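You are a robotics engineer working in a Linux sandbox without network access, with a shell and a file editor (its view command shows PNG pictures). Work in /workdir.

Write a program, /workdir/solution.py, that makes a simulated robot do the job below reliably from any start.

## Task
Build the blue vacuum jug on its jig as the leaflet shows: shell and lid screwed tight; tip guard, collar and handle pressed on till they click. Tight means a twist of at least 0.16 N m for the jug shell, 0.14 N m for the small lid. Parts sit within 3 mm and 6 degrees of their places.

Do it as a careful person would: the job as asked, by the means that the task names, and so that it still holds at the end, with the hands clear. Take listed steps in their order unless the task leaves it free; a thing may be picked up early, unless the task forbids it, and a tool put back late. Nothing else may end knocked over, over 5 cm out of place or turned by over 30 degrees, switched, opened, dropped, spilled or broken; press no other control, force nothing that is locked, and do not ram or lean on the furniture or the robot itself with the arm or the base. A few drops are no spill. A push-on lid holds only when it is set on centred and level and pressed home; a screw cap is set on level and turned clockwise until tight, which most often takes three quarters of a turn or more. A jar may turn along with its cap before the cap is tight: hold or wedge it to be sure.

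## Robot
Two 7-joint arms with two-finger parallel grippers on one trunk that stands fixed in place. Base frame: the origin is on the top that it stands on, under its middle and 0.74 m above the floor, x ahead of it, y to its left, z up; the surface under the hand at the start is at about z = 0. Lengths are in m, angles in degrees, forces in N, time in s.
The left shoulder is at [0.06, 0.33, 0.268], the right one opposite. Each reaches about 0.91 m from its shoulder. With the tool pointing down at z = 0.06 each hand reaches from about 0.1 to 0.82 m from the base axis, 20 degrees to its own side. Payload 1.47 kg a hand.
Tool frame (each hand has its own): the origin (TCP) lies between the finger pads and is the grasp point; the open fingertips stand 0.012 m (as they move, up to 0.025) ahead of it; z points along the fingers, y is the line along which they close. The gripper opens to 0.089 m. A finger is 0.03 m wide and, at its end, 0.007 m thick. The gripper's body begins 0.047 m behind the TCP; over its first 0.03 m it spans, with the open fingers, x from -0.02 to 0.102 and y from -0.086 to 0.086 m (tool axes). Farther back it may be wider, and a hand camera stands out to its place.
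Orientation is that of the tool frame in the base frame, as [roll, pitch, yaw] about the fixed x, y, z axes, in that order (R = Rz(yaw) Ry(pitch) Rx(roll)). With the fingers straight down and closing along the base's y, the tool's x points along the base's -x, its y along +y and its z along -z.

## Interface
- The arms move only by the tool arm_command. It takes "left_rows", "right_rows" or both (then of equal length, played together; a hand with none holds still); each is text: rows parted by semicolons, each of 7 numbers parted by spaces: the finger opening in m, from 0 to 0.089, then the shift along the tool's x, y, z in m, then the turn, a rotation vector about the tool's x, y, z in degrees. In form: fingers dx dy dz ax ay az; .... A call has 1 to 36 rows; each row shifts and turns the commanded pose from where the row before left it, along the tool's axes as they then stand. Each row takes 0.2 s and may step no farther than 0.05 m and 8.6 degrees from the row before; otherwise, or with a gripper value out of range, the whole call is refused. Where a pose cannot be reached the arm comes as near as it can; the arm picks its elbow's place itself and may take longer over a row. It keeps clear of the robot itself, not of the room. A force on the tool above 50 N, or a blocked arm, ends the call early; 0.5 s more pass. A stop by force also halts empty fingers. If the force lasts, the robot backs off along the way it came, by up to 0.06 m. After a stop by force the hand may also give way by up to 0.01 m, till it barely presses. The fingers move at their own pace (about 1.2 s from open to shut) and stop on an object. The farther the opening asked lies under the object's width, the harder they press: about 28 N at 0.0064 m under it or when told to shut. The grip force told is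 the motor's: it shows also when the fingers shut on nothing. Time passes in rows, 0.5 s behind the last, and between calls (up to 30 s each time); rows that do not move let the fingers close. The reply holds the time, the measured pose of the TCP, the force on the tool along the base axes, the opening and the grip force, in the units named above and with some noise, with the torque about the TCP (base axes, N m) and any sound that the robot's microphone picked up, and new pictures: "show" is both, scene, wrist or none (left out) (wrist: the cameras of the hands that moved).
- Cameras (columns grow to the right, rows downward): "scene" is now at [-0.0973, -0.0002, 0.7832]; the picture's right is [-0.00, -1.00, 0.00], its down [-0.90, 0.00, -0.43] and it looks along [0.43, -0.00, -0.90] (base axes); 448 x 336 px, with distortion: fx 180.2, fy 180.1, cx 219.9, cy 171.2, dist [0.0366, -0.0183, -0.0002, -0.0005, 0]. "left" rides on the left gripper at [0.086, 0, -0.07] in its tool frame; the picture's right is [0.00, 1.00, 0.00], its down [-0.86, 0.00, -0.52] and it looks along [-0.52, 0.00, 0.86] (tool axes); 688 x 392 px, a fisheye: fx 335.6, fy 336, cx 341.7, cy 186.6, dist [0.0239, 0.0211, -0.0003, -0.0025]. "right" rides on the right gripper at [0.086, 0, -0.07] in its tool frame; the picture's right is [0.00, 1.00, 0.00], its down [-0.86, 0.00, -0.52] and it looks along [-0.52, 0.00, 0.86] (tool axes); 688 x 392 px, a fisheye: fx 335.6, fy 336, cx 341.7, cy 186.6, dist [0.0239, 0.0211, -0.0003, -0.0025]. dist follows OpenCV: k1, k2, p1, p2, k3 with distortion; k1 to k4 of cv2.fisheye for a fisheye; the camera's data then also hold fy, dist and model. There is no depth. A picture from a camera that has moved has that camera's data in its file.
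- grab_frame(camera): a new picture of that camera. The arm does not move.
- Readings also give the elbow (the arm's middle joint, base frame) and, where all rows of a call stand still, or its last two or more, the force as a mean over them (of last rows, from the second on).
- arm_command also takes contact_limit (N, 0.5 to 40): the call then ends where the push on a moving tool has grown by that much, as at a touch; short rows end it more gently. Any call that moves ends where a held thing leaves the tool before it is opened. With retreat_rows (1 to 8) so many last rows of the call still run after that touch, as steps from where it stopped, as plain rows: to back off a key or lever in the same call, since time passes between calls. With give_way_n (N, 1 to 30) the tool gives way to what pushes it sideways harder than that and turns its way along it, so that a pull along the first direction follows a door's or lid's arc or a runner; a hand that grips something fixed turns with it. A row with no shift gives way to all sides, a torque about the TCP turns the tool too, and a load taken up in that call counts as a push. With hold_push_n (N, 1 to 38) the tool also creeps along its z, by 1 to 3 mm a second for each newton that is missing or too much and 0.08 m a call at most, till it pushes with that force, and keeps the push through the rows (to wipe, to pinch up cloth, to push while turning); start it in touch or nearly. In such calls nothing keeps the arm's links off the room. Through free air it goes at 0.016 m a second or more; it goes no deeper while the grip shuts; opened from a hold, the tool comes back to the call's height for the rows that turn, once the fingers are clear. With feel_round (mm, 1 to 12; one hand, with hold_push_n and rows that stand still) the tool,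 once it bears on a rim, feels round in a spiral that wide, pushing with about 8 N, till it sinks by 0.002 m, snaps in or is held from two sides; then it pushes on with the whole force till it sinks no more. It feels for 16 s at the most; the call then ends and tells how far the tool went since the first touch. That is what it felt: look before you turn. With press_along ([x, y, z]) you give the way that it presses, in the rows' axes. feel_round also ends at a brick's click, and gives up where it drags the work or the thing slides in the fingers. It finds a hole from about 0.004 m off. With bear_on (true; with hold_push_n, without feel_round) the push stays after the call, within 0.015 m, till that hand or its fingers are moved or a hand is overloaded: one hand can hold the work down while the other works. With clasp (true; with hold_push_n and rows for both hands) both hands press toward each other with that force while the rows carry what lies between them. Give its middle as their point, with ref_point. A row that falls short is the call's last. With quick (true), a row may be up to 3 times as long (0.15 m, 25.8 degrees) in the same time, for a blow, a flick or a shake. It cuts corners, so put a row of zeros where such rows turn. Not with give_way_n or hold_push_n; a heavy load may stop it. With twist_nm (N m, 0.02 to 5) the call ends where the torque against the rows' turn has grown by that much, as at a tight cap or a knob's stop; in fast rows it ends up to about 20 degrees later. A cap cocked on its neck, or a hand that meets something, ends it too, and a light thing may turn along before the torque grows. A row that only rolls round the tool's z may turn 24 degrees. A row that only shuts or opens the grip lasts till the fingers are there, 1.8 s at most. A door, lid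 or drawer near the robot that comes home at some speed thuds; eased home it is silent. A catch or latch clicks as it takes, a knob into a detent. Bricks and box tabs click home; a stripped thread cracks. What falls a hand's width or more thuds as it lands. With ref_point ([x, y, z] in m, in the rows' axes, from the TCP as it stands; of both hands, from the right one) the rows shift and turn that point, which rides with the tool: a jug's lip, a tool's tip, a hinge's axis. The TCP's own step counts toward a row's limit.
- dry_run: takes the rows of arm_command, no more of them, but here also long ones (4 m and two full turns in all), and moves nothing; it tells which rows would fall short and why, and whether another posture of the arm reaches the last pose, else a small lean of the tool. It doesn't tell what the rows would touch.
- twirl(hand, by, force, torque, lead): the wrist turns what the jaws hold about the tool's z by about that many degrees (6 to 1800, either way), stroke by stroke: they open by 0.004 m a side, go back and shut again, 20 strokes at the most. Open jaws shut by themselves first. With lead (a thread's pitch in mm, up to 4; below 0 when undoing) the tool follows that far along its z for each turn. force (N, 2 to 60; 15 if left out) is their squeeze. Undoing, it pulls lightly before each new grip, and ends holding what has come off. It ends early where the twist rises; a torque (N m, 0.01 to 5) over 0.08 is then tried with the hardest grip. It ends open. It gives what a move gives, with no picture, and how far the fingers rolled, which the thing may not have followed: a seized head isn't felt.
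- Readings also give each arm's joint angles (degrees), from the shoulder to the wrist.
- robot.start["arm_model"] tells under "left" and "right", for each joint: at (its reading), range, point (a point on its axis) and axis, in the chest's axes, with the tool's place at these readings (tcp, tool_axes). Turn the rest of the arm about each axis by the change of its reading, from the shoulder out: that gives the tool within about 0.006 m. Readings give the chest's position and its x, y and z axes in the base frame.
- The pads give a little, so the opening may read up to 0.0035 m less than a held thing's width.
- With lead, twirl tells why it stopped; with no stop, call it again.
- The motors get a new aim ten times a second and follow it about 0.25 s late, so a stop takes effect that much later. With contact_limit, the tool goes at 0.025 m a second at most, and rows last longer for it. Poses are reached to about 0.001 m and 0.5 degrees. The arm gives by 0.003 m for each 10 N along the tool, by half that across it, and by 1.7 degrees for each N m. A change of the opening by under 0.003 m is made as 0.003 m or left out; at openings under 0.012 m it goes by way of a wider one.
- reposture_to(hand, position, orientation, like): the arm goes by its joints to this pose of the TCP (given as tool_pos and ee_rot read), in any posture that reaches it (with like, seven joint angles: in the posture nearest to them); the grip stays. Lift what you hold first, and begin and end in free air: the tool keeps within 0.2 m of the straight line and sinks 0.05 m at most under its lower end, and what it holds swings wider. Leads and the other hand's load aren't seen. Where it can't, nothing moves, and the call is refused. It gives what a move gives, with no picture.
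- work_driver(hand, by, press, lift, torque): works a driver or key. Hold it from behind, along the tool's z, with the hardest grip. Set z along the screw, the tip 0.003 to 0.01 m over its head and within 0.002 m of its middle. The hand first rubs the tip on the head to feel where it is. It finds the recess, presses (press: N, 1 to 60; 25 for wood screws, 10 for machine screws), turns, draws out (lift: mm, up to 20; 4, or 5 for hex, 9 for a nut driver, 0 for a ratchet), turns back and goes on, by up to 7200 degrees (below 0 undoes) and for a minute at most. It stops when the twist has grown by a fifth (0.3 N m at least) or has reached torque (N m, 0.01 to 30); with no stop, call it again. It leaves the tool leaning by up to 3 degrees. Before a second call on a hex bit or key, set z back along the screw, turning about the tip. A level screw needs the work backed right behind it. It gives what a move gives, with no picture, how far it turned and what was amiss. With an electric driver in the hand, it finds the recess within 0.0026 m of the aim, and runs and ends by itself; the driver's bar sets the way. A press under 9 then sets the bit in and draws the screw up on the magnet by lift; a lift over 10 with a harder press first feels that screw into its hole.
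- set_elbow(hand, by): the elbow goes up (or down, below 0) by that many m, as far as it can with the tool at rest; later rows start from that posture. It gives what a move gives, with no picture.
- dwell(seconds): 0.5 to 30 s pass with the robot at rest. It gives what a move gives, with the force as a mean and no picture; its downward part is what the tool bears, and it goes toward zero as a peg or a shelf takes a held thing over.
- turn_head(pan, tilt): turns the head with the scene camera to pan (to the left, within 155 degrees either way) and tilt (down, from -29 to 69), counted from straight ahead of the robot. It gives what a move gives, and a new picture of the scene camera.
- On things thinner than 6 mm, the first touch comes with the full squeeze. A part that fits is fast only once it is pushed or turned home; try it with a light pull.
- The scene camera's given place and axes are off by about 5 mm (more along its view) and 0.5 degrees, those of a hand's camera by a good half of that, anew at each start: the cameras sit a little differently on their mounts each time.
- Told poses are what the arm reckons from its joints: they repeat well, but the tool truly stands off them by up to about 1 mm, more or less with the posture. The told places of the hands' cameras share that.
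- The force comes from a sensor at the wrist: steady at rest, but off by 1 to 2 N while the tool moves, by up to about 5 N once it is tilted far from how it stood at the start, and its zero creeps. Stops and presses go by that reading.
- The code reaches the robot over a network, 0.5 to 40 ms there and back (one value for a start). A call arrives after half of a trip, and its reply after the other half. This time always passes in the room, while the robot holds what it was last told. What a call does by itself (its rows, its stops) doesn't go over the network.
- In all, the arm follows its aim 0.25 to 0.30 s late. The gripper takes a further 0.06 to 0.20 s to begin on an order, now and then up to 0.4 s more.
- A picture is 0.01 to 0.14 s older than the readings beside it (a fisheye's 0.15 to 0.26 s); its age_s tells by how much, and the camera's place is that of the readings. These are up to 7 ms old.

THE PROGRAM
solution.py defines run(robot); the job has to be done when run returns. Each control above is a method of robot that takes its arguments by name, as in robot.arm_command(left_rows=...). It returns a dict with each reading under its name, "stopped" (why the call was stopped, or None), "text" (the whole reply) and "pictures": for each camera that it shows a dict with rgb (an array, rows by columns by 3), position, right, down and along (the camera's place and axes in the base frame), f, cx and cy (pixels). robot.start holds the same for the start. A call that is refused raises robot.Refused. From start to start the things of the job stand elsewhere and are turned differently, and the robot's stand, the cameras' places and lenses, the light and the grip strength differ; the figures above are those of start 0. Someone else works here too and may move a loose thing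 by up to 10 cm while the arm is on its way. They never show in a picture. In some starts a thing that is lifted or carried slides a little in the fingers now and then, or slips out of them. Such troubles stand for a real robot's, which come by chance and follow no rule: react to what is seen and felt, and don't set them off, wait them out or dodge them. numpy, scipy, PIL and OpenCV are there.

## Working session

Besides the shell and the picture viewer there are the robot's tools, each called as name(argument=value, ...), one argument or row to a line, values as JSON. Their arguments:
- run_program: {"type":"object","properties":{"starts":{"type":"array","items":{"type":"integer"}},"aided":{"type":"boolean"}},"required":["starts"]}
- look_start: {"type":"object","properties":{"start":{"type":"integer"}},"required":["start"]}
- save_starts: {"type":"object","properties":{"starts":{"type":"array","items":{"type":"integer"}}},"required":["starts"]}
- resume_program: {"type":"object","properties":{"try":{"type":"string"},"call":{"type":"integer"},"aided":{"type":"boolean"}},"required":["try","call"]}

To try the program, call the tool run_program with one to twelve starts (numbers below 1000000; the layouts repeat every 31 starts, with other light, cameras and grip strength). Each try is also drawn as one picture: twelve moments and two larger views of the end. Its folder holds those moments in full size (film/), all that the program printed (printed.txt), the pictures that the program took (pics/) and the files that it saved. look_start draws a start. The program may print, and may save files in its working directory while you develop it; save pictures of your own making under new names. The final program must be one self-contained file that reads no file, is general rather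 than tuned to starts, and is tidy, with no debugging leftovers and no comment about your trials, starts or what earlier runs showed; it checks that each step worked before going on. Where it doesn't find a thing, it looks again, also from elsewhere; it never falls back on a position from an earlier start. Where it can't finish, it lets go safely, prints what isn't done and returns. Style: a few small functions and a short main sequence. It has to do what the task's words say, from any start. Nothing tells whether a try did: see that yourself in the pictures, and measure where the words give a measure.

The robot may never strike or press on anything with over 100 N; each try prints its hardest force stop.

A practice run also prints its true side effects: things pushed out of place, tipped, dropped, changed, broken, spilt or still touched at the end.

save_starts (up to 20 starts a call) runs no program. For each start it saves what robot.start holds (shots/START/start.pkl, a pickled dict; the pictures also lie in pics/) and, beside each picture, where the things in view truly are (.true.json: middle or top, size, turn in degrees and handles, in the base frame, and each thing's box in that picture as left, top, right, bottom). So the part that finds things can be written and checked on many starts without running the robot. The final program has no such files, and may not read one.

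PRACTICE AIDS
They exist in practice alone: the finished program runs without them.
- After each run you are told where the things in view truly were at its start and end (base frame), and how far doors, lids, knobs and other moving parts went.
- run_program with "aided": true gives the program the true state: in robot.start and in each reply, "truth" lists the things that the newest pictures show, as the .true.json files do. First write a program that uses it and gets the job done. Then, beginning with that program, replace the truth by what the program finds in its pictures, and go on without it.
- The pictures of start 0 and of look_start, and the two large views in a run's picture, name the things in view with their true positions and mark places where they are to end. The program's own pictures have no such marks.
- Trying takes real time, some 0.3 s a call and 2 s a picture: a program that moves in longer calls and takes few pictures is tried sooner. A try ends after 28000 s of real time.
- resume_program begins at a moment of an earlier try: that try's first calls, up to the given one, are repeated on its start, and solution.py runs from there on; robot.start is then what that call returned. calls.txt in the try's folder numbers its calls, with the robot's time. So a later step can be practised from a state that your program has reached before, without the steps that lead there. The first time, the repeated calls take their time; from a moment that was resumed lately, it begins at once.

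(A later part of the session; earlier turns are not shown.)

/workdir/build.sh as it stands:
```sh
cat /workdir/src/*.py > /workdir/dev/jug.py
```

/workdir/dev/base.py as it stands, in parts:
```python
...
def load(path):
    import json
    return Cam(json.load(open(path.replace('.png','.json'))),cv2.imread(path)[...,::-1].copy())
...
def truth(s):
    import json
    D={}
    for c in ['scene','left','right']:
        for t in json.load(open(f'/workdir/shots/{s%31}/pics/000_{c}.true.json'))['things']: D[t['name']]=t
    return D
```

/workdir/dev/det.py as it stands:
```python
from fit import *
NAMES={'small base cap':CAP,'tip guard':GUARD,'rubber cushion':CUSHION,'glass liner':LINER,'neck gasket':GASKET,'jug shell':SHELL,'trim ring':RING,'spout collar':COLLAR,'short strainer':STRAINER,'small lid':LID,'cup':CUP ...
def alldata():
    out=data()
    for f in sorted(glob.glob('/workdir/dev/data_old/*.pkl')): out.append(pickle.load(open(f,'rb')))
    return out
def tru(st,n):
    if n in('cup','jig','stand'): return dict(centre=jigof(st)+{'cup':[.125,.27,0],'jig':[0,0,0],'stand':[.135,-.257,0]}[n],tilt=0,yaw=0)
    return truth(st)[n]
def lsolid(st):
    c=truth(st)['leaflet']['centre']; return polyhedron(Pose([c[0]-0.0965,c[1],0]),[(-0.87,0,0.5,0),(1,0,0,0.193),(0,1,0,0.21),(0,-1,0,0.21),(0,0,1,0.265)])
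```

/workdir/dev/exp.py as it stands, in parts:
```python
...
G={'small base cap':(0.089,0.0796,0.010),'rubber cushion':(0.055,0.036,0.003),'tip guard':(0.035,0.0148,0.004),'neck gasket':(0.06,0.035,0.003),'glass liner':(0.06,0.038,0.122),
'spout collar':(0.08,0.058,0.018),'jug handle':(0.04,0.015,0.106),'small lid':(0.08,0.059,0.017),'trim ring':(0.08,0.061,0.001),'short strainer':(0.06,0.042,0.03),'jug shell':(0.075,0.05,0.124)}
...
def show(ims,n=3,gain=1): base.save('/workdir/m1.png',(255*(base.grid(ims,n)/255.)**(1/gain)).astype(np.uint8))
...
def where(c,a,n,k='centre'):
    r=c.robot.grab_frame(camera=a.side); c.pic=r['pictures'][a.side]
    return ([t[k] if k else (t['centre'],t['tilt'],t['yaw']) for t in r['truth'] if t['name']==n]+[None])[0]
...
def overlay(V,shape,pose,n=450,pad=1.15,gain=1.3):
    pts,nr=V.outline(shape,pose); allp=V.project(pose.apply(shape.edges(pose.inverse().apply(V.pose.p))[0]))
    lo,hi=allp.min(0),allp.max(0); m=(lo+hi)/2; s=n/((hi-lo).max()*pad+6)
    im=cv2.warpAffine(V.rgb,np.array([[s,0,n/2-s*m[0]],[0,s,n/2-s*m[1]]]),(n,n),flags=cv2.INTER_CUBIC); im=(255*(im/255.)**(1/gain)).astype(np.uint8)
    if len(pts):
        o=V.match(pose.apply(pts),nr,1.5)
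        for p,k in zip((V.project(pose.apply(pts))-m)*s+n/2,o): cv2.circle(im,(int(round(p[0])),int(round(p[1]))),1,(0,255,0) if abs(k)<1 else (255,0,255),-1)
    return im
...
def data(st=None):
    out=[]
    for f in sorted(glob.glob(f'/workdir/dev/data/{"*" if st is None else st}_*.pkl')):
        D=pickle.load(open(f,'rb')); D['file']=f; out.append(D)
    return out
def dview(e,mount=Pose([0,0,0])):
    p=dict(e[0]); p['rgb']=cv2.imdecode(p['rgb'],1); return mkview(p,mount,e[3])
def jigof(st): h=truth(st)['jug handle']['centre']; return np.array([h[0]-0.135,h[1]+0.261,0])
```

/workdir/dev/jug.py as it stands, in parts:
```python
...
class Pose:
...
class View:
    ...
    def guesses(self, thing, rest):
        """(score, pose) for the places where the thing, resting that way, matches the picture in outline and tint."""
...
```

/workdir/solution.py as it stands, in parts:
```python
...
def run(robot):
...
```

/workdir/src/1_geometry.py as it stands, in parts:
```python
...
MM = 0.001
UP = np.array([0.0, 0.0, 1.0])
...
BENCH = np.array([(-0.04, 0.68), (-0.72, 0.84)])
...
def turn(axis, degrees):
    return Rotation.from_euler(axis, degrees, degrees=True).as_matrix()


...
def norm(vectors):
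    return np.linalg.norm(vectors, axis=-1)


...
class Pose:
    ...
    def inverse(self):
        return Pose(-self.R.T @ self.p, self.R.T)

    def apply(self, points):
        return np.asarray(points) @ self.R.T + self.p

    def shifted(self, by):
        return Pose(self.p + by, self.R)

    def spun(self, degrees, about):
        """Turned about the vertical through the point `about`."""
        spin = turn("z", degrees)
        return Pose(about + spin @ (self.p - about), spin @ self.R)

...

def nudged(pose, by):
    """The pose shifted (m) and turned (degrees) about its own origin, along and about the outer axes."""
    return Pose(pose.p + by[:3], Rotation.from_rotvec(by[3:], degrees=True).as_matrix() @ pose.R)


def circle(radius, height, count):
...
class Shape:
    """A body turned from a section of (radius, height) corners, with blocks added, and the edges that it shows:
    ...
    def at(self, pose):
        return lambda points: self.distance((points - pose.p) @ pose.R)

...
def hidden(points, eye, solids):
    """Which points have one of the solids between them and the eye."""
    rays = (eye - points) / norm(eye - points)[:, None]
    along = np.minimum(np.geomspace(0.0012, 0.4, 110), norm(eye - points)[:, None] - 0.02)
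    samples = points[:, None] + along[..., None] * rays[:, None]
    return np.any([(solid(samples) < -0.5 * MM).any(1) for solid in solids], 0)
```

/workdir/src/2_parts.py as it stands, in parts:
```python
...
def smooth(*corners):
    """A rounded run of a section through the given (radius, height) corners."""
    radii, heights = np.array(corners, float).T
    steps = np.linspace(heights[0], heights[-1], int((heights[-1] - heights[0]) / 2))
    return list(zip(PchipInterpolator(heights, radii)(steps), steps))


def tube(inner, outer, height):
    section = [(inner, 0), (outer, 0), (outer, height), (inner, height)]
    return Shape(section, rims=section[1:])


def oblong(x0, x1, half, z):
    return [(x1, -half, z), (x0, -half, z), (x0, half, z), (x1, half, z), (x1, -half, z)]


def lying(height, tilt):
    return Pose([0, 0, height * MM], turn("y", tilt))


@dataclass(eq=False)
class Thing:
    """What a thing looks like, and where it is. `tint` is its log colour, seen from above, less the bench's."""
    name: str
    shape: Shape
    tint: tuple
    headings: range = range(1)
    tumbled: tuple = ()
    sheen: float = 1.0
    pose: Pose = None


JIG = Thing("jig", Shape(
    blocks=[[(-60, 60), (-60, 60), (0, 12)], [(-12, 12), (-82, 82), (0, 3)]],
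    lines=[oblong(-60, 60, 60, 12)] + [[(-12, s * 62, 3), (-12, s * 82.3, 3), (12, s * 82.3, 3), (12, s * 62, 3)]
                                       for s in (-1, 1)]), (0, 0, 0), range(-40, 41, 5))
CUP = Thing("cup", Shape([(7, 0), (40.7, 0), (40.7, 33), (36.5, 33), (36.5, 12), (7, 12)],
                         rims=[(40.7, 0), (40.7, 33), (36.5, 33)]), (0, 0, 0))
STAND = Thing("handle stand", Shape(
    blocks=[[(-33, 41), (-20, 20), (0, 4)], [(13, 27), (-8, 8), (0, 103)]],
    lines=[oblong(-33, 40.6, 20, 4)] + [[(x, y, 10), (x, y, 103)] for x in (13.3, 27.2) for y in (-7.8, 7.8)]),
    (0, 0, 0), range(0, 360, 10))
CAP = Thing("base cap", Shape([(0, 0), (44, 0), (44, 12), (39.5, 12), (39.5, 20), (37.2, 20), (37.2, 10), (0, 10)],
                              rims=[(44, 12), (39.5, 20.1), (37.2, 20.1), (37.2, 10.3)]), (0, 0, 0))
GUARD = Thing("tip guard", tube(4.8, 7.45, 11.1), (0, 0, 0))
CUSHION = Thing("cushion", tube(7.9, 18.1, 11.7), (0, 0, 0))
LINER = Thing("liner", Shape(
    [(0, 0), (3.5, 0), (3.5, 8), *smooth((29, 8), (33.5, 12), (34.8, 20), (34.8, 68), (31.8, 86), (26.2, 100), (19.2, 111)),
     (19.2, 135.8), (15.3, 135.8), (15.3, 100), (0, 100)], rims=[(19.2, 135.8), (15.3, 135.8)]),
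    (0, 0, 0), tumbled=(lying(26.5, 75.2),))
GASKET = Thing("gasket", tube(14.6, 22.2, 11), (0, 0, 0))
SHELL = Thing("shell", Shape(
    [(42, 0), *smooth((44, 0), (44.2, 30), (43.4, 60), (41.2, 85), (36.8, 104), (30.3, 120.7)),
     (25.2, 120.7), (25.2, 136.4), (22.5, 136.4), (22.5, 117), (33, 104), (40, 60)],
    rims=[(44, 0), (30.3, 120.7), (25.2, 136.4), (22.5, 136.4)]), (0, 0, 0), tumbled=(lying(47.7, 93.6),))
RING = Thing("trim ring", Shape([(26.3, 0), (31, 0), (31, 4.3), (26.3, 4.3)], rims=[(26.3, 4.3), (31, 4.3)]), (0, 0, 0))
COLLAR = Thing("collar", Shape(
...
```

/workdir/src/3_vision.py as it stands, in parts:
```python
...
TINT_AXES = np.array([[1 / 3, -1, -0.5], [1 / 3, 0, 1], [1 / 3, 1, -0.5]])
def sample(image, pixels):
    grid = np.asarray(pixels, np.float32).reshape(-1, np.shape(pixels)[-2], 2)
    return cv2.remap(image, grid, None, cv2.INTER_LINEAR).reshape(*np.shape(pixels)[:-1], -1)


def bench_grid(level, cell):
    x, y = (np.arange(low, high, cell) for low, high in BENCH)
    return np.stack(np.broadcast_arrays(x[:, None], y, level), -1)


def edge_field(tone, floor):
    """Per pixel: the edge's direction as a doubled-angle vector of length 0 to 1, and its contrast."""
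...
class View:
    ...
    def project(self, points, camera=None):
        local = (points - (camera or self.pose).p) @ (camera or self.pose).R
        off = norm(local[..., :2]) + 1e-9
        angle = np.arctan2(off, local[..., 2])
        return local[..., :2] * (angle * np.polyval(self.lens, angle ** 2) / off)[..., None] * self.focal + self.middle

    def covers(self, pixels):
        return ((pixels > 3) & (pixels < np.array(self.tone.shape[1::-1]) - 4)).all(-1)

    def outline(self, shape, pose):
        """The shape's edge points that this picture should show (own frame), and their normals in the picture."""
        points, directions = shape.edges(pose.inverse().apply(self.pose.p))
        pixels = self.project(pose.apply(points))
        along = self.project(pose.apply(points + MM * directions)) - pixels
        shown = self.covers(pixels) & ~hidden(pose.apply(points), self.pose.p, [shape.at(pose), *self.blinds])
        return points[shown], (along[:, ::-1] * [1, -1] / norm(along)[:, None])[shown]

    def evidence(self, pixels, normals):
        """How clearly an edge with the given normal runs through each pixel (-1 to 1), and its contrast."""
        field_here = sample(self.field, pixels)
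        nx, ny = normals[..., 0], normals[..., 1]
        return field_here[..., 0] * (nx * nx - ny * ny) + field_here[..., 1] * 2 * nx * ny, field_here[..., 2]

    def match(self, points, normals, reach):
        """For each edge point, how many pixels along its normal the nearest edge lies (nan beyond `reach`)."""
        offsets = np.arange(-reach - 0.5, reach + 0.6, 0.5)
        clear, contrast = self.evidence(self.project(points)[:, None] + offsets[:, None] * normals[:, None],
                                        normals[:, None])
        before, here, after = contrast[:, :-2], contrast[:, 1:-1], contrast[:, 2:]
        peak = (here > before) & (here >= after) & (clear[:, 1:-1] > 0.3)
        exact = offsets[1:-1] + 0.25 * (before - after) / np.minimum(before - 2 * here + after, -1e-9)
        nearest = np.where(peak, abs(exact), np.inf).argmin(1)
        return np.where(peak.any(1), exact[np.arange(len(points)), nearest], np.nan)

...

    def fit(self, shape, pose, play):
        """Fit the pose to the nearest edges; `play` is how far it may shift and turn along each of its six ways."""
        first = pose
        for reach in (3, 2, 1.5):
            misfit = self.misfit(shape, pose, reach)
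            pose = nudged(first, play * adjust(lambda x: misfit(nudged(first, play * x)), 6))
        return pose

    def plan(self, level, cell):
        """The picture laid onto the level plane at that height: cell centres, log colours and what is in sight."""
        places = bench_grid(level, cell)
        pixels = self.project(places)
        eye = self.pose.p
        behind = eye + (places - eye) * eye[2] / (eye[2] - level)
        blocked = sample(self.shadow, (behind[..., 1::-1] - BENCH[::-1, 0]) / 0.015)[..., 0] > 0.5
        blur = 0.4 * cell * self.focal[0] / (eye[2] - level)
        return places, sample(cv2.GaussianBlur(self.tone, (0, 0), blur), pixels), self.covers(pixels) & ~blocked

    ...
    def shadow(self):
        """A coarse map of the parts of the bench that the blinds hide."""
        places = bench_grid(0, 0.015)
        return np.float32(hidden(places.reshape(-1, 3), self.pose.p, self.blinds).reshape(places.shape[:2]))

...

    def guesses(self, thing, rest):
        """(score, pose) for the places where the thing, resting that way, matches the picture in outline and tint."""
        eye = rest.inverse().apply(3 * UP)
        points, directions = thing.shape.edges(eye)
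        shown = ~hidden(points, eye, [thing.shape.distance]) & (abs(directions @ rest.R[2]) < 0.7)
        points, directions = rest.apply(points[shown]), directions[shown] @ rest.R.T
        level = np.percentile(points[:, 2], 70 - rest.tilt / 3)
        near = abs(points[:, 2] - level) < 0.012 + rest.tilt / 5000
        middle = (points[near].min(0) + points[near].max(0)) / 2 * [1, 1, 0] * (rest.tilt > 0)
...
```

View /workdir/m1.png

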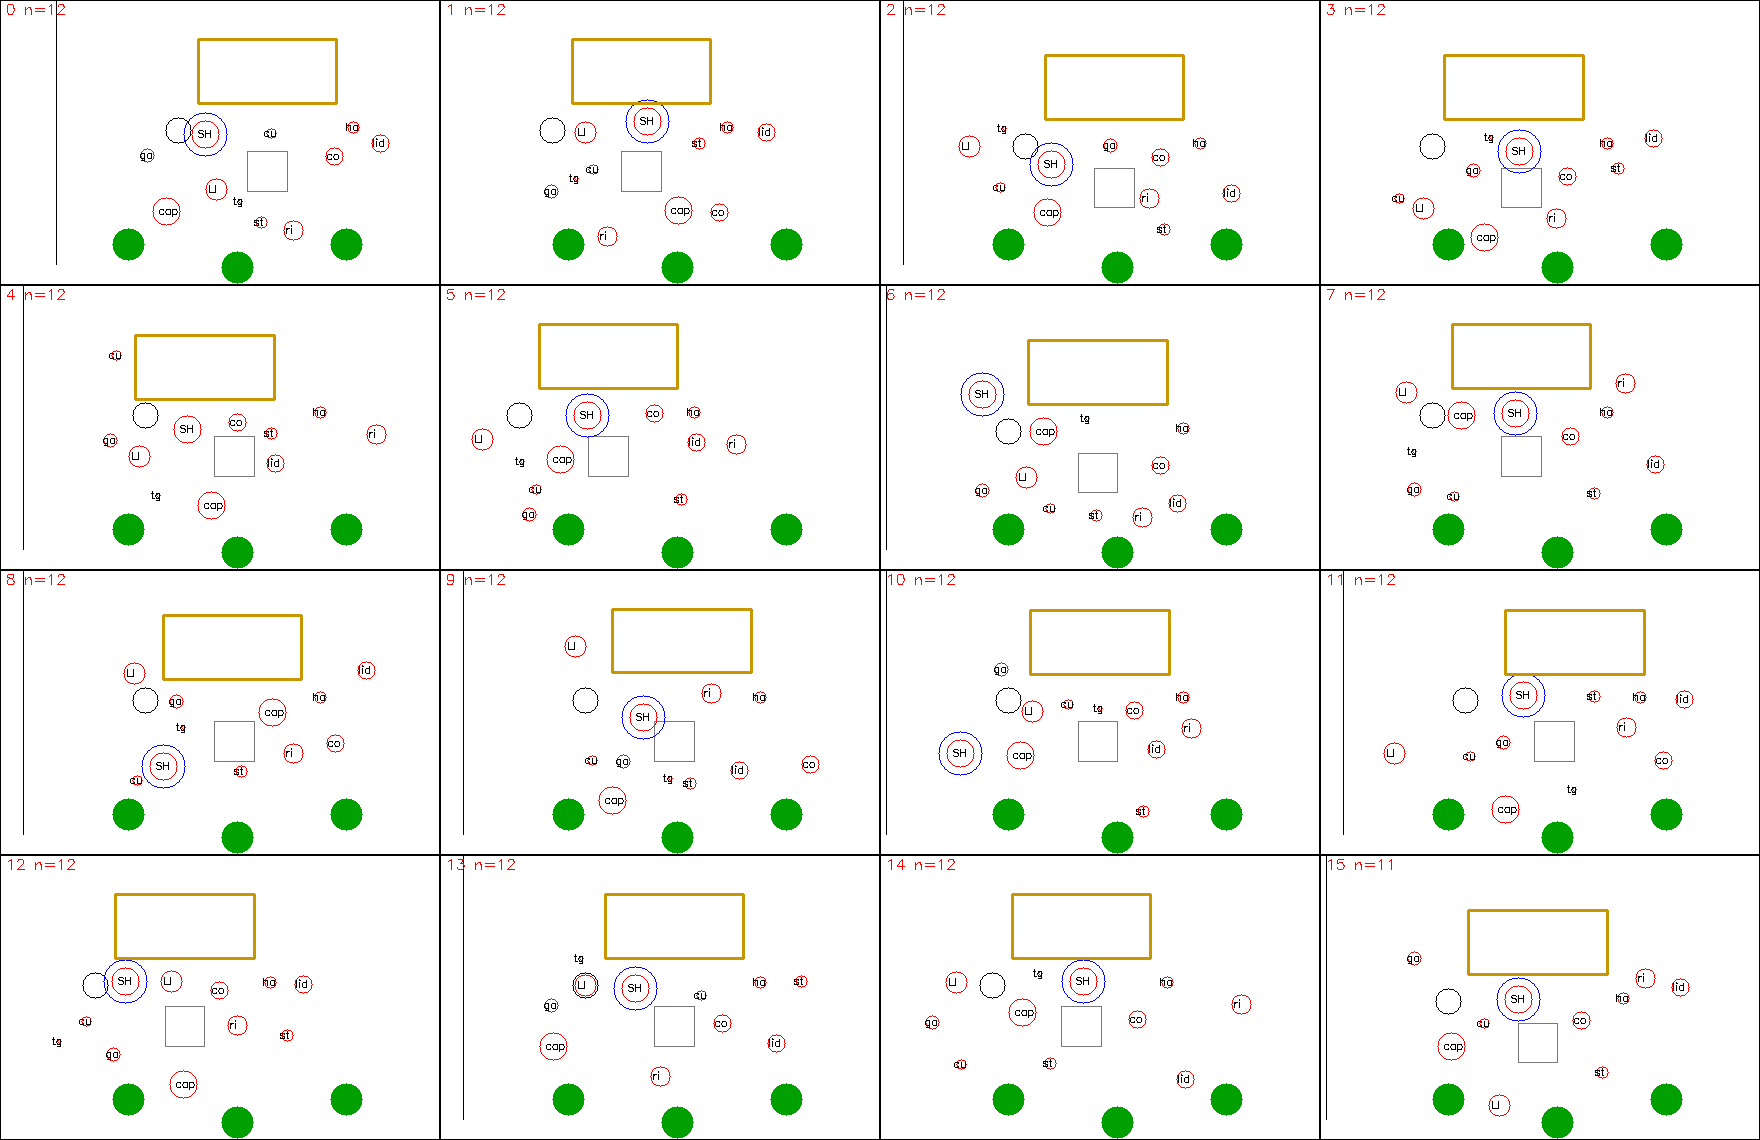

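View /workdir/m2.png

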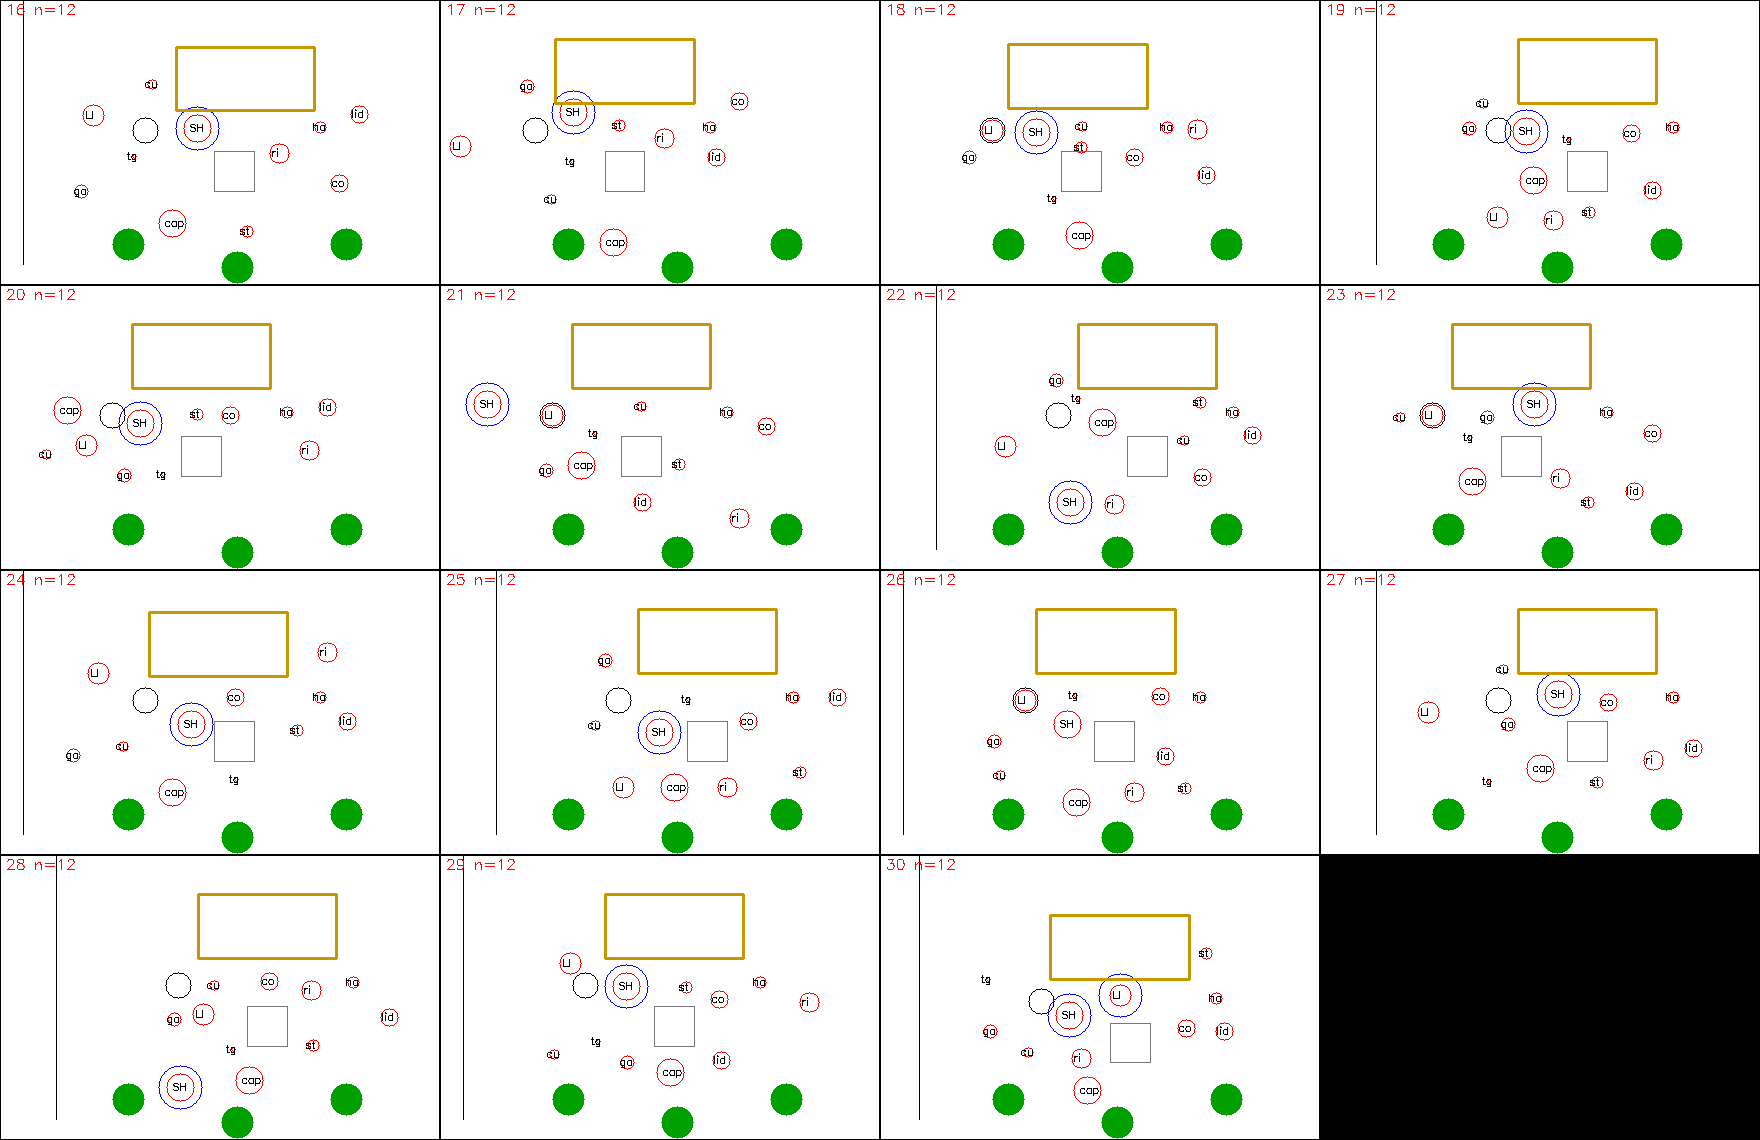

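```bash
cd /workdir && python - <<'E'
import pickle,sys,time
sys.path.insert(0,'dev')
S=pickle.load(open('shots/0/start.pkl','rb'))
print(S['arm_model']['left']['range'], S.keys())
from det import *
D=data(0)[0]; V=dview(D[('survey','left',0)])
import cProfile,pstats
cProfile.run('for th in NAMES.values(): V.guesses(th,Pose([0,0,0]))','/tmp/p')
pstats.Stats('/tmp/p').sort_stats('tottime').print_stats(8)
E
```

```text
[[-175.0, 175.0], [-116.0, 118.0], [-175.0, 175.0], [-3.0, 181.0], [-175.0, 175.0], [-95.0, 178.0], [-175.0, 175.0]] dict_keys(['stopped', 'text', 't', 'left_tool_pos', 'left_ee_rot', 'left_force', 'left_moment', 'left_grip_width', 'left_gripper_force', 'left_joint angles', 'left_elbow', 'right_tool_pos', 'right_ee_rot', 'right_force', 'right_moment', 'right_grip_width', 'right_gripper_force', 'right_joint angles', 'right_elbow', 'chest position', 'chest axes', 'head pan, tilt', 'pictures', 'arm_model'])
Mon Dec 28 06:14:41 2026    /tmp/p

         19067 function calls in 5.878 seconds

   Ordered by: internal time
   List reduced from 184 to 8 due to restriction <8>

   ncalls  tottime  percall  cumtime  percall filename:lineno(function)
      268    3.449    0.013    3.449    0.013 {filter2D}
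      967    0.957    0.001    0.957    0.001 {method 'reduce' of 'numpy.ufunc' objects}
       13    0.331    0.025    5.877    0.452 /workdir/dev/jug.py:379(guesses)
       14    0.213    0.015    0.357    0.026 /workdir/dev/jug.py:293(project)
       40    0.212    0.005    0.212    0.005 {GaussianBlur}
       14    0.114    0.008    1.003    0.072 /workdir/dev/jug.py:358(plan)
       14    0.103    0.007    0.330    0.024 /workdir/dev/jug.py:131(distance)
```

```bash
cd /workdir && python - <<'E'
import re
p='src/2_parts.py'
s=open(p).read()
head=s[:s.index('def lying')]
body='''def lying(height, tilt):
    return Pose([0, 0, height * MM], turn("y", tilt))


@dataclass(eq=False)
class Thing:
    """What a thing looks like, and where it is. A tint is the log colour from above less the bench's, as brightness,
    blue and green; `sheen` widens it. `tumbled` lists other ways to rest than upright, each with its tint."""
    name: str
    shape: Shape
    tint: tuple
    sheen: float = 1.0
    tumbled: tuple = ()
    headings: range = range(1)
    pose: Pose = None
    doubt: float = 0.0

    @property
    def middle(self):
        return self.pose.apply(self.shape.height / 2 * UP)


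ANY_WAY = range(0, 360, 10)
LEAFLET = Thing("leaflet", Shape(
    lines=[[(153, -210, 265), (0, -210, 0), (0, 210, 0), (153, 210, 265)]]), (), headings=range(-12, 13, 4))
JIG = Thing("jig", Shape(
    blocks=[[(-60, 60), (-60, 60), (0, 12)], [(-12, 12), (-82, 82), (0, 3)]],
    lines=[oblong(-60, 60, 60, 12)] + [oblong(s * 82.3, s * 62, 12, 3, "yx")[:4] for s in (-1, 1)]),
    (0.62, 0.39, 0.02), headings=range(-40, 41, 5))
CUP = Thing("cup", Shape(
    [(7, 0), (40.7, 0), (40.7, 33), (36.5, 33), (36.5, 12), (7, 12)],
    rims=[(40.7, 0), (40.7, 33), (36.5, 33)]), (-0.57, 0.44, 0), sheen=2)
STAND = Thing("handle stand", Shape(
    blocks=[[(-33, 41), (-20, 20), (0, 4)], [(13, 27), (-8, 8), (0, 103)]],
    lines=[oblong(-33, 40.6, 20, 4)] + [[(x, y, 10), (x, y, 103)] for x in (13.3, 27.2) for y in (-7.8, 7.8)]),
    (-0.38, 0.36, -0.01), sheen=1.5, headings=ANY_WAY)
CAP = Thing("base cap", Shape(
    [(0, 0), (44, 0), (44, 12), (39.5, 12), (39.5, 20), (37.2, 20), (37.2, 10), (0, 10)],
    rims=[(44, 12), (39.5, 20.1), (37.2, 20.1), (37.2, 10.3)]), (0.29, 0.47, -0.05))
GUARD = Thing("tip guard", tube(4.8, 7.45, 11.1), (-0.36, -0.39, -0.28), sheen=3)
CUSHION = Thing("cushion", tube(7.9, 18.1, 11.7), (-0.49, 0.35, -0.01))
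LINER = Thing("liner", Shape(
    [(0, 0), (3.5, 0), (3.5, 8), *smooth((29, 8), (33.5, 12), (34.8, 20), (34.8, 68), (31.8, 86), (26.2, 100),
                                         (19.2, 111)), (19.2, 135.8), (15.3, 135.8), (15.3, 100), (0, 100)],
    rims=[(19.2, 135.8), (15.3, 135.8)]),
    (-0.45, 0.54, -0.11), sheen=1.5, tumbled=((lying(26.5, 75.2), (0.12, 0.41, -0.04)),))
GASKET = Thing("gasket", tube(14.6, 22.2, 11), (0.07, 0.22, 0))
SHELL = Thing("shell", Shape(
    [(42, 0), *smooth((44, 0), (44.2, 30), (43.4, 60), (41.2, 85), (36.8, 104), (30.3, 120.7)),
     (25.2, 120.7), (25.2, 136.4), (22.5, 136.4), (22.5, 117), (33, 104), (40, 60)],
    rims=[(44, 0), (30.3, 120.7), (25.2, 136.4), (22.5, 136.4)]),
    (-0.31, 0.77, 0.02), sheen=1.5, tumbled=((lying(47.7, 93.6), (0.52, 0.69, 0.04)),))
RING = Thing("trim ring", Shape(
    [(26.3, 0), (31, 0), (31, 4.3), (26.3, 4.3)], rims=[(26.3, 4.3), (31, 4.3)]), (0.14, 0.07, -0.01))
COLLAR = Thing("collar", Shape(
    [(26, 0), (30.6, 0), (29.7, 8), (29.7, 35), (22.5, 35), (22.5, 14), (15.5, 14), (15.5, 11), (26, 11)],
    rims=[(30.6, 0.2), (29.7, 35), (22.5, 35)],
    blocks=[[(-44, -28), (-7.8, 7.8), (12, 25)], [(20, 38), (-7, 7), (27, 36)]],
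    lines=[[(25.4, -15.5, 35), (43.9, 0, 35.6), (25.4, 15.5, 35)], oblong(-44, -30, 7.9, 25.1)[:4],
           oblong(-40.7, -32.5, 4.1, 25.1)]), (-0.14, 0.38, -0.05), headings=ANY_WAY)
HANDLE = Thing("handle", Shape(
    blocks=[[(-16, 27), (-6.5, 6.5), (104, 114)], [(-26, -19), (-6.5, 6.5), (15, 106)],
            [(16, 23.5), (-4, 4), (94, 104)]],
    lines=[[(27.3, y, 110.8), (-7.8, y, 110.8), (-19.5, y, 105.9), (-24.4, y, 94.2), (-24.4, y, 16)]
           for y in (-7.45, 7.45)] + [[(x, -6, z), (x, 6, z)] for x, z in ((27.3, 114.1), (-26.3, 16))]),
    (-0.38, 0.36, -0.01), headings=ANY_WAY)
STRAINER = Thing("strainer", Shape(
    [(0, 0), (13, 0), (14, 40), (21.2, 40), (21.2, 42), (12.5, 42), (12, 2), (0, 2)],
    rims=[(13, 0), (21.2, 42), (12.5, 42)]), (-0.3, -0.4, 0.17), sheen=4)
LID = Thing("lid", Shape(
    [(0, 0), (21, 0), (21, 13), (30.1, 13), (30.1, 25), (0, 25)], rims=[(30.1, 14.5), (30.1, 25.1)],
    blocks=[[(-44, 3), (-7, 7), (25, 27)], [(-44, -30), (-7, 7), (27, 31)]],
    lines=[[(-40, -7, 31.3), (3.7, -7, 27), (3.7, 7, 27), (-40, 7, 31.3)], [(-44.3, -3, 31.3), (-44.3, 3, 31.3)]]),
    (0.67, 0.57, 0.02), headings=ANY_WAY)
'''
body=body.replace('[oblong(s * 82.3, s * 62, 12, 3, "yx")[:4] for s in (-1, 1)]),','[[(y, x, z) for x, y, z in oblong(s * 82.3, s * 62, 12, 3)[:4]]\n                                       for s in (-1, 1)]),')
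open(p,'w').write(head+body)

p='src/3_vision.py'
s=open(p).read()
a=s.index('    def outline(self'); b=s.index('    def evidence(')
s=s[:a]+'''    def trace(self, points, directions):
        """The pixels of edge points, and the edges' normals in the picture."""
        pixels = self.project(points)
        along = self.project(points + MM * directions) - pixels
        return pixels, along[..., ::-1] * [1, -1] / norm(along)[..., None]

    def outline(self, shape, pose):
        """Points and directions of the shape's edges that this picture should show."""
        points, directions = shape.edges(pose.inverse().apply(self.pose.p))
        points, directions = pose.apply(points), directions @ pose.R.T
        shown = self.covers(self.project(points)) & ~hidden(points, self.pose.p, [shape.at(pose), *self.blinds])
        return points[shown], directions[shown]

'''+s[b:]
a=s.index('    def match(self'); b=s.index('    def fit(')
s=s[:a]+'''    def match(self, pixels, normals, reach):
        """For each pixel, how far along its normal the nearest edge lies (nan beyond `reach`)."""
        offsets = np.arange(-reach - 0.5, reach + 0.6, 0.5)
        clear, contrast = self.evidence(pixels[:, None] + offsets[:, None] * normals[:, None], normals[:, None])
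        before, here, after = contrast[:, :-2], contrast[:, 1:-1], contrast[:, 2:]
        peak = (here > before) & (here >= after) & (clear[:, 1:-1] > 0.3)
        exact = offsets[1:-1] + 0.25 * (before - after) / np.minimum(before - 2 * here + after, -1e-9)
        nearest = np.where(peak, abs(exact), np.inf).argmin(1)
        return np.where(peak.any(1), exact[np.arange(len(pixels)), nearest], np.nan)

    def misfit(self, shape, pose, reach):
        """A function that tells how far the edges seen lie from the shape's, for another pose of it or the camera."""
        points, directions = self.outline(shape, pose)
        pixels, normals = self.trace(points, directions)
        seen = pixels + self.match(pixels, normals, reach)[:, None] * normals
        points, normals, seen = (a[np.isfinite(seen[:, 0])] for a in (pose.inverse().apply(points), normals, seen))
        return lambda other, camera=None: ((self.project(other.apply(points), camera) - seen) * normals).sum(1)

    def agreement(self, shape, pose):
        """The share of the shape's edges that the picture shows where they should be; nan if too few are in sight."""
        pixels, normals = self.trace(*self.outline(shape, pose))
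        return (abs(self.match(pixels, normals, 1.5)) < 1).mean() if len(pixels) >= 16 else math.nan

    def slide(self, shape, poses, shifts):
        """The one of the poses, moved by the one of the shifts, that lays the shape's edges best on the picture's."""
        best, found = -math.inf, poses[0]
        for pose in poses:
            points, directions = self.outline(shape, pose)
            if len(points):
                scores = self.evidence(*self.trace(points + shifts[:, None], directions))[0].mean(1)
                if scores.max() > best:
                    best, found = scores.max(), pose.shifted(shifts[scores.argmax()])
        return found

'''+s[b:]
a=s.index('    def plan(self')
s=s[:a]+'''    def locate(self, thing, pose, reach, spins=(-8, -4, 0, 4, 8)):
        """The pose of a thing at rest that lies within `reach` of the given one, turned by about one of the spins."""
        middle = pose.apply(thing.shape.height / 2 * UP)
        turning = pose.tilt > 30 or len(thing.headings) > 1
        pixel = norm(middle - self.pose.p) / self.focal[0]
        pose = self.slide(thing.shape, [pose], square(reach, pixel))
        poses = [pose.spun(spin, pose.apply(thing.shape.height / 2 * UP)) for spin in (spins if turning else [0])]
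        pose = self.slide(thing.shape, poses, square(4 * pixel, pixel))
        return self.fit(thing.shape, pose, np.array([3 * MM, 3 * MM, 0, 0, 0, 3 * turning]))

'''+s[a:]
a=s.index('    def guesses(self')
s=s[:a]+'''    def guesses(self, thing, rest, tint):
        """(score, pose) for the places where the thing, resting that way, matches the picture in outline and tint."""
        eye = rest.inverse().apply(3 * UP)
        points, directions = thing.shape.edges(eye)
        shown = ~hidden(points, eye, [thing.shape.distance]) & (abs(directions @ rest.R[2]) < 0.7)
        points, directions = rest.apply(points[shown]), directions[shown] @ rest.R.T
        level = np.percentile(points[:, 2], 70 - rest.tilt / 3)
        near = abs(points[:, 2] - level) < 0.012 + rest.tilt / 5000
        middle = (points[near].min(0) + points[near].max(0)) / 2 * [1, 1, 0] * (rest.tilt > 0)
        points, directions = points[near] - middle, directions[near]
        size = np.median(norm(points[:, :2]))
        headings = ANY_WAY if rest.tilt else [0] if len(thing.shape.section) else thing.headings
        cell = max(0.0015, size / (12 if len(headings) > 1 else 20))
        places, tones, clear = self.plan(level, cell)
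        edges = cv2.split(edge_field(tones, 0.04) * clear[..., None])
        half = int(norm(points[:, :2]).max() / cell) + 2
        spins, maps = [turn("z", degrees) for degrees in headings], []
        for spin in spins:
            dx, dy = spin[:2] @ directions.T
            kernels = np.zeros((2 * half + 1, 2 * half + 1, 2), np.float32)
            np.add.at(kernels, tuple(np.round(spin[:2] @ points.T / cell).astype(int) + half),
                      np.column_stack([dx * dx - dy * dy, -2 * dx * dy]) / len(points))
            maps.append(sum(cv2.filter2D(edges[k], -1, kernels[..., k]) for k in (0, 1)))
        tints = (cv2.GaussianBlur(tones, (0, 0), 0.5 * size / cell) - self.bench_tone) @ TINT_AXES
        unlike = np.maximum(0, abs(tints - tint) - np.array([0.3, 0.06, 0.03]) * thing.sheen) @ [0.5, 2, 4]
        scores, found = np.max(maps, 0) - unlike, []
        for _ in range(3):
            best = np.unravel_index(scores.argmax(), scores.shape)
            spin = spins[np.argmax([m[best] for m in maps])]
            found.append((scores[best], Pose(places[best] * [1, 1, 0] - spin @ middle, spin) @ rest))
            scores[norm(places - places[best]) < 0.025] = -1
        return found
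'''
s=s.replace('''    grid = np.asarray(pixels, np.float32).reshape(-1, np.shape(pixels)[-2], 2)
    return cv2.remap(image, grid, None, cv2.INTER_LINEAR).reshape(*np.shape(pixels)[:-1], -1)
''','''    if not pixels.size:
        return np.zeros((*pixels.shape[:-1], 3))
    grid = pixels.astype(np.float32).reshape(-1, pixels.shape[-2], 2)
    return cv2.remap(image, grid, None, cv2.INTER_LINEAR).reshape(*pixels.shape[:-1], -1)


def square(reach, step):
    """Level shifts that fill a square."""
    steps = np.arange(-math.ceil(reach / step), math.ceil(reach / step) + 1) * step
    return np.array(list(itertools.product(steps, steps, [0])))
''')
s=s.replace('''        """The picture laid onto the level plane at that height: cell centres, log colours and what is in sight."""
        places = bench_grid(level, cell)
''','''        """The picture laid onto the level plane at that height: cell centres, log colours and what is in sight."""
        coarse = bench_grid(BENCH, level, 0.02)
        covered = np.vstack([coarse[self.covers(self.project(coarse))], coarse[0, :1] * 0 + self.pose.p])[:, :2]
        places = bench_grid(np.array([covered.min(0) - 0.02, covered.max(0) + 0.02]).T, level, cell)
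''')
s=s.replace('''def bench_grid(level, cell):
    x, y = (np.arange(low, high, cell) for low, high in BENCH)''','''def bench_grid(spans, level, cell):
    x, y = (np.arange(low, high, cell) for low, high in spans)''').replace('bench_grid(0, 0.015)','bench_grid(BENCH, 0, 0.015)').replace('coarse[0, :1] * 0 + self.pose.p','self.pose.p')
open(p,'w').write(s)
p='src/1_geometry.py'
s=open(p).read()
s=s.replace('''    return np.linalg.norm(vectors, axis=-1)''','''    vectors = np.asarray(vectors, float)
    return np.sqrt(np.einsum("...i,...i", vectors, vectors))''').replace('\n\n\n\ndef nudged','\n\n\ndef nudged')
open(p,'w').write(s)
p='dev/exp.py'
s=open(p).read()
s=s.replace('''    pts,nr=V.outline(shape,pose); allp=V.project(pose.apply(shape.edges(pose.inverse().apply(V.pose.p))[0]))
    lo,hi=allp.min(0),allp.max(0); m=(lo+hi)/2; s=n/((hi-lo).max()*pad+6)
    im=cv2.warpAffine(V.rgb,np.array([[s,0,n/2-s*m[0]],[0,s,n/2-s*m[1]]]),(n,n),flags=cv2.INTER_CUBIC); im''','''    pts,nr=V.trace(*V.outline(shape,pose)); allp=V.project(pose.apply(shape.edges(pose.inverse().apply(V.pose.p))[0]))
    lo,hi=allp.min(0),allp.max(0); m=(lo+hi)/2; s=n/((hi-lo).max()*pad+6)
    im=cv2.warpAffine(V.rgb,np.array([[s,0,n/2-s*m[0]],[0,s,n/2-s*m[1]]]),(n,n),flags=cv2.INTER_CUBIC); im''').replace('''o=V.match(pose.apply(pts),nr,1.5)
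        for p,k in zip((V.project(pose.apply(pts))-m)''','''o=V.match(pts,nr,1.5)
        for p,k in zip((pts-m)''')
open(p,'w').write(s)
E
sh build.sh
cat > dev/t9.py <<'E'
from det import *
import collections
R=collections.defaultdict(list); t0=time.time()
for D in alldata():
    st=D['start']; G=collections.defaultdict(list)
    for k in D:
        if k[0]!='survey': continue
        V=dview(D[k]); V.blinds.append(lsolid(st))
        for n,th in NAMES.items():
            for rest,tint in [(Pose([0,0,0]),th.tint),*th.tumbled]:
                for sc,p in V.guesses(th,rest,tint):
                    t=tru(st,n); ok=norm(p.apply(th.shape.height/2*UP)[:2]-t['centre'][:2])<0.02 and bool(t['tilt'])==bool(rest.tilt)
                    G[n].append((sc,ok,p,V))
    for n,g in G.items():
        th=NAMES[n]; row=[st]
        for want in (1,0):
            b=max([x for x in g if x[1]==want],key=lambda x:x[0],default=None)
            if b is None: row+=[-1,0]; continue
            p=b[3].locate(th,b[2],0.006,ANY_WAY if len(th.shape.section) and not b[2].tilt else (-8,-4,0,4,8)); row+=[b[0],b[3].agreement(th.shape,p)]
        R[n].append(row)
    print(st,round(time.time()-t0),end='; ')
print()
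np.set_printoptions(linewidth=200,precision=2)
for n,r in R.items():
    r=np.array(r); print(n); print((np.nan_to_num(r[:,1:].T)*100).round().astype(int))
E
python dev/t9.py
```

```text
0 15; 13 30; 28 46; 2 62; 30 77; 6 93; 8 109; Traceback (most recent call last):
  File "/workdir/dev/t9.py", line 12, in <module>
    t=tru(st,n); ok=norm(p.apply(th.shape.height/2*UP)[:2]-t['centre'][:2])<0.02 and bool(t['tilt'])==bool(rest.tilt)
  File "/workdir/dev/det.py", line 9, in tru
    return truth(st)[n]
           ~~~~~~~~~^^^
KeyError: 'tip guard'
```

```bash
cd /workdir && python - <<'E'
import sys,pickle,glob,json
sys.path.insert(0,'dev')
D=pickle.load(open(glob.glob('dev/data_old/15_*')[0],'rb'))
for k in D:
    if k[0]=='survey':
        for t in D[k][1]:
            if t['name']=='tip guard': T=t
print(T)
f='shots/15/pics/000_scene.true.json'; J=json.load(open(f))
import os
json.dump(T,open('dev/guard15.json','w'))
s=open('dev/base.py').read()
s=s.replace("    return D\n","    if s%31==15: D['tip guard']=json.load(open('/workdir/dev/guard15.json'))\n    return D\n")
open('dev/base.py','w').write(s)
E
python dev/t9.py
```

```text
{'name': 'tip guard', 'centre': [0.102, 0.099, 0.006], 'size': [0.015, 0.015, 0.011], 'yaw': -83.0, 'tilt': 0, 'foot_top_z': [0.0, 0.011]}
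0 16; 13 32; 28 47; 2 62; 30 77; 6 93; 8 107; 15 122; 17 138; 18 154; 21 169; 22 186; 26 200; 30 216; 4 232; 5 248; 9 263; 
small base cap
[[79 75 74 75 75 73 79 71 68 75 76 76 70 79 78 75 77]
 [65 72 82 77 80 75 79 75 75 78 83 73 75 78 66 81 77]
 [55 35 60 57 65 55 52 56 67 45 49 65 49 55 52 63 48]
 [35 51 54 53 55 47 53 51 82 52 77 51 25 45 45 45 49]]
tip guard
[[ 64  74  75  69  72  72  72  72  72  72  70  74  66  69  69  65  77]
 [ 30  52  72  42  64  48  49  54  58  51  52  51  49  41  40  42  39]
 [  8  -3 -25  34 -32  28 -49  23  -2 -15  -2 -10  42 -43 -50  -5 -12]
 [ 35  48  25  33  28  48  51  36  35  46  32  61  42  26  36  48  33]]
rubber cushion
[[84 85 84 84 78 81 69 82 84 82 82 82 82 82 75 82 82]
 [80 91 90 87 75 94 91 94 94 90 85 90 79 94 84 94 91]
 [71 68 69 68 68 71 69 75 71 64 66 67 66 72 65 65 72]
 [53 50 33 53 49 30 46 37 52 41 50 48 44 46 42 48 47]]
glass liner
[[  98   90   95   77   48   96   85   36   67   84   88   95   87   46   97   94 -100]
 [  84   87   97   86   42   92   58   53   60   74   79   82   68   40   52   81    0]
 [  75   84   75   79   67   82   67   71   83   78   72   70   84   66   79   77   85]
 [  25   35   32   30   34   34   30   30   37   29   36   32   25   26   34   36   38]]
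neck gasket
[[ 98  98  98  98  98  98  99  98  98  98  98  99  98  99  98  98  98]
 [ 86 100 100  86 100  85  85  89  92 100 100  83 100  93  80  89 100]
 [ 73  82  75  71  67  82  70  67  65  77  62  60  81  67  74  69  55]
 [ 52  62  61  60  59  62  63  56  65  67  51  82  60  50  57  66  45]]
jug shell
[[76 80 77 76 74 75 77 74 51 75 72 73 87 73 90 69 75]
 [81 92 84 76 35 32 87 27 83 89 92 86 70 89 86 75 80]
 [66 72 67 64 64 69 62 53 50 74 59 65 75 64 73 60 61]
 [66 44 84 32 35 34 36 29 42 79 31 74 66 35 39 36 42]]
trim ring
[[ 91  96  89  82  97  89  94  71  89  83  92  93  89  95  97  89  81]
 [ 94  99  91  91 100  95  97  77 100  85  98  93  91 100 100 100  92]
 [ 44  46  48  38  43  45  40  45  42  48  48  45  42  45  47  38  49]
 [ 27  33  47  27  26  53  38  29  30  44  36  26  53  34  41  51  46]]
spout collar
[[67 75 69 66 67 67 70 69 69 70 64 61 67 68 68 67 70]
 [82 80 79 80 76 79 77 77 81 65 81 79 84 61 87 80 71]
 [28 33 39 36 33 36 35 38 27 36 31 44 46 27 48 47 31]
 [48 40 51 43 38 40 59 37 40 43 38 40 48 47 45 53 30]]
short strainer
[[86 88 96 89 77 91 97 87 90 86 96 85 94 61 87 95 91]
 [88 92 88 89 79 75 85 95 90 84 93 94 88 85 96 79 86]
 [50 39 47 45 28 48 53 45 42 35 57 42 52 28 43 61 48]
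 [24 36 42 36 13 31 32 36 42 35 47 26 37 24 20 30 35]]
small lid
[[63 62 82 65 62 63 63 85 82 63 64 62 63 64 60 86 64]
 [83 90 79 88 68 75 77 70 76 79 80 70 71 84 88 74 81]
 [28 30 29 35 26 33 27 35 25 27 37 27 31 25 23 35 29]
 [67 35 22 23 67 33 39 27 26 36 32 67 27 30 33 33 37]]
cup
[[  87   61   91   86   90   87   88   89   86   46 -100   93 -100   88   88   91   87]
 [  56   74   83   72   83   76   82   79   84   41    0   80    0   56   76   76   89]
 [  65   68   71   59   64   78   72   74   64   68   61   75   70   66   66   78   73]
 [  58   63   61   60   70   35   37   29   49   63   69   40   45   62   71   36   36]]
jig
[[70 71 71 66 70 69 71 63 71 70 66 71 72 72 71 67 70]
 [95 90 89 85 91 89 85 87 94 91 92 95 95 92 94 85 87]
 [32 32 39 29 29 32 30 33 29 39 25 32 38 38 39 29 38]
 [22 18 17 22 16 17 17 22 14 25 45 20 20 16 22 24 15]]
stand
[[73 68 67 67 69 68 68 68 70 67 71 72 69 69 67 70 66]
 [72 54 85 43 49 41 79 77 78 76 37 75 73 47 67 75 69]
 [66 55 57 52 57 52 58 55 52 57 55 71 57 57 59 54 54]
 [34 27 61 35 30 34 41 29 34 31 45 31 36 34 28 32 39]]
```

```bash
cd /workdir && cat > dev/t10.py <<'E'
from det import *
ims=[]
for D in alldata():
    st=D['start']
    if st not in (13,2,6,21): continue
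    for k in D:
        if k[0]!='survey' or k[1]!='right': continue
        V=dview(D[k]); th=STAND
        g=max(V.guesses(th,Pose([0,0,0]),th.tint),key=lambda x:x[0]); p=V.locate(th,g[1],0.006)
        print(st,round(g[0],2),round(g[1].yaw),round(p.yaw),(p.p-jigof(st)).round(3),round(V.agreement(th.shape,p),2),round(V.agreement(HANDLE.shape,p),2))
        ims.append(overlay(V,th.shape,p,300))
show(ims,4)
E
python dev/t10.py
```

```text
13 0.58 -90 -89 [ 0.135 -0.251  0.   ] 0.5 0.27
13 0.66 90 91 [ 0.133 -0.261  0.   ] 0.79 0.51
2 0.56 -80 -88 [ 0.132 -0.229  0.   ] 0.38 0.18
2 0.49 -90 -90 [ 0.134 -0.252  0.   ] 0.48 0.42
6 0.56 -90 -90 [ 0.135 -0.253  0.   ] 0.47 0.41
6 0.47 140 137 [-0.214 -0.017  0.   ] 0.24 0.06
21 0.71 -90 -90 [ 0.136 -0.251  0.   ] 0.37 0.52
21 0.57 -90 -90 [ 0.136 -0.255  0.   ] 0.53 0.27
```

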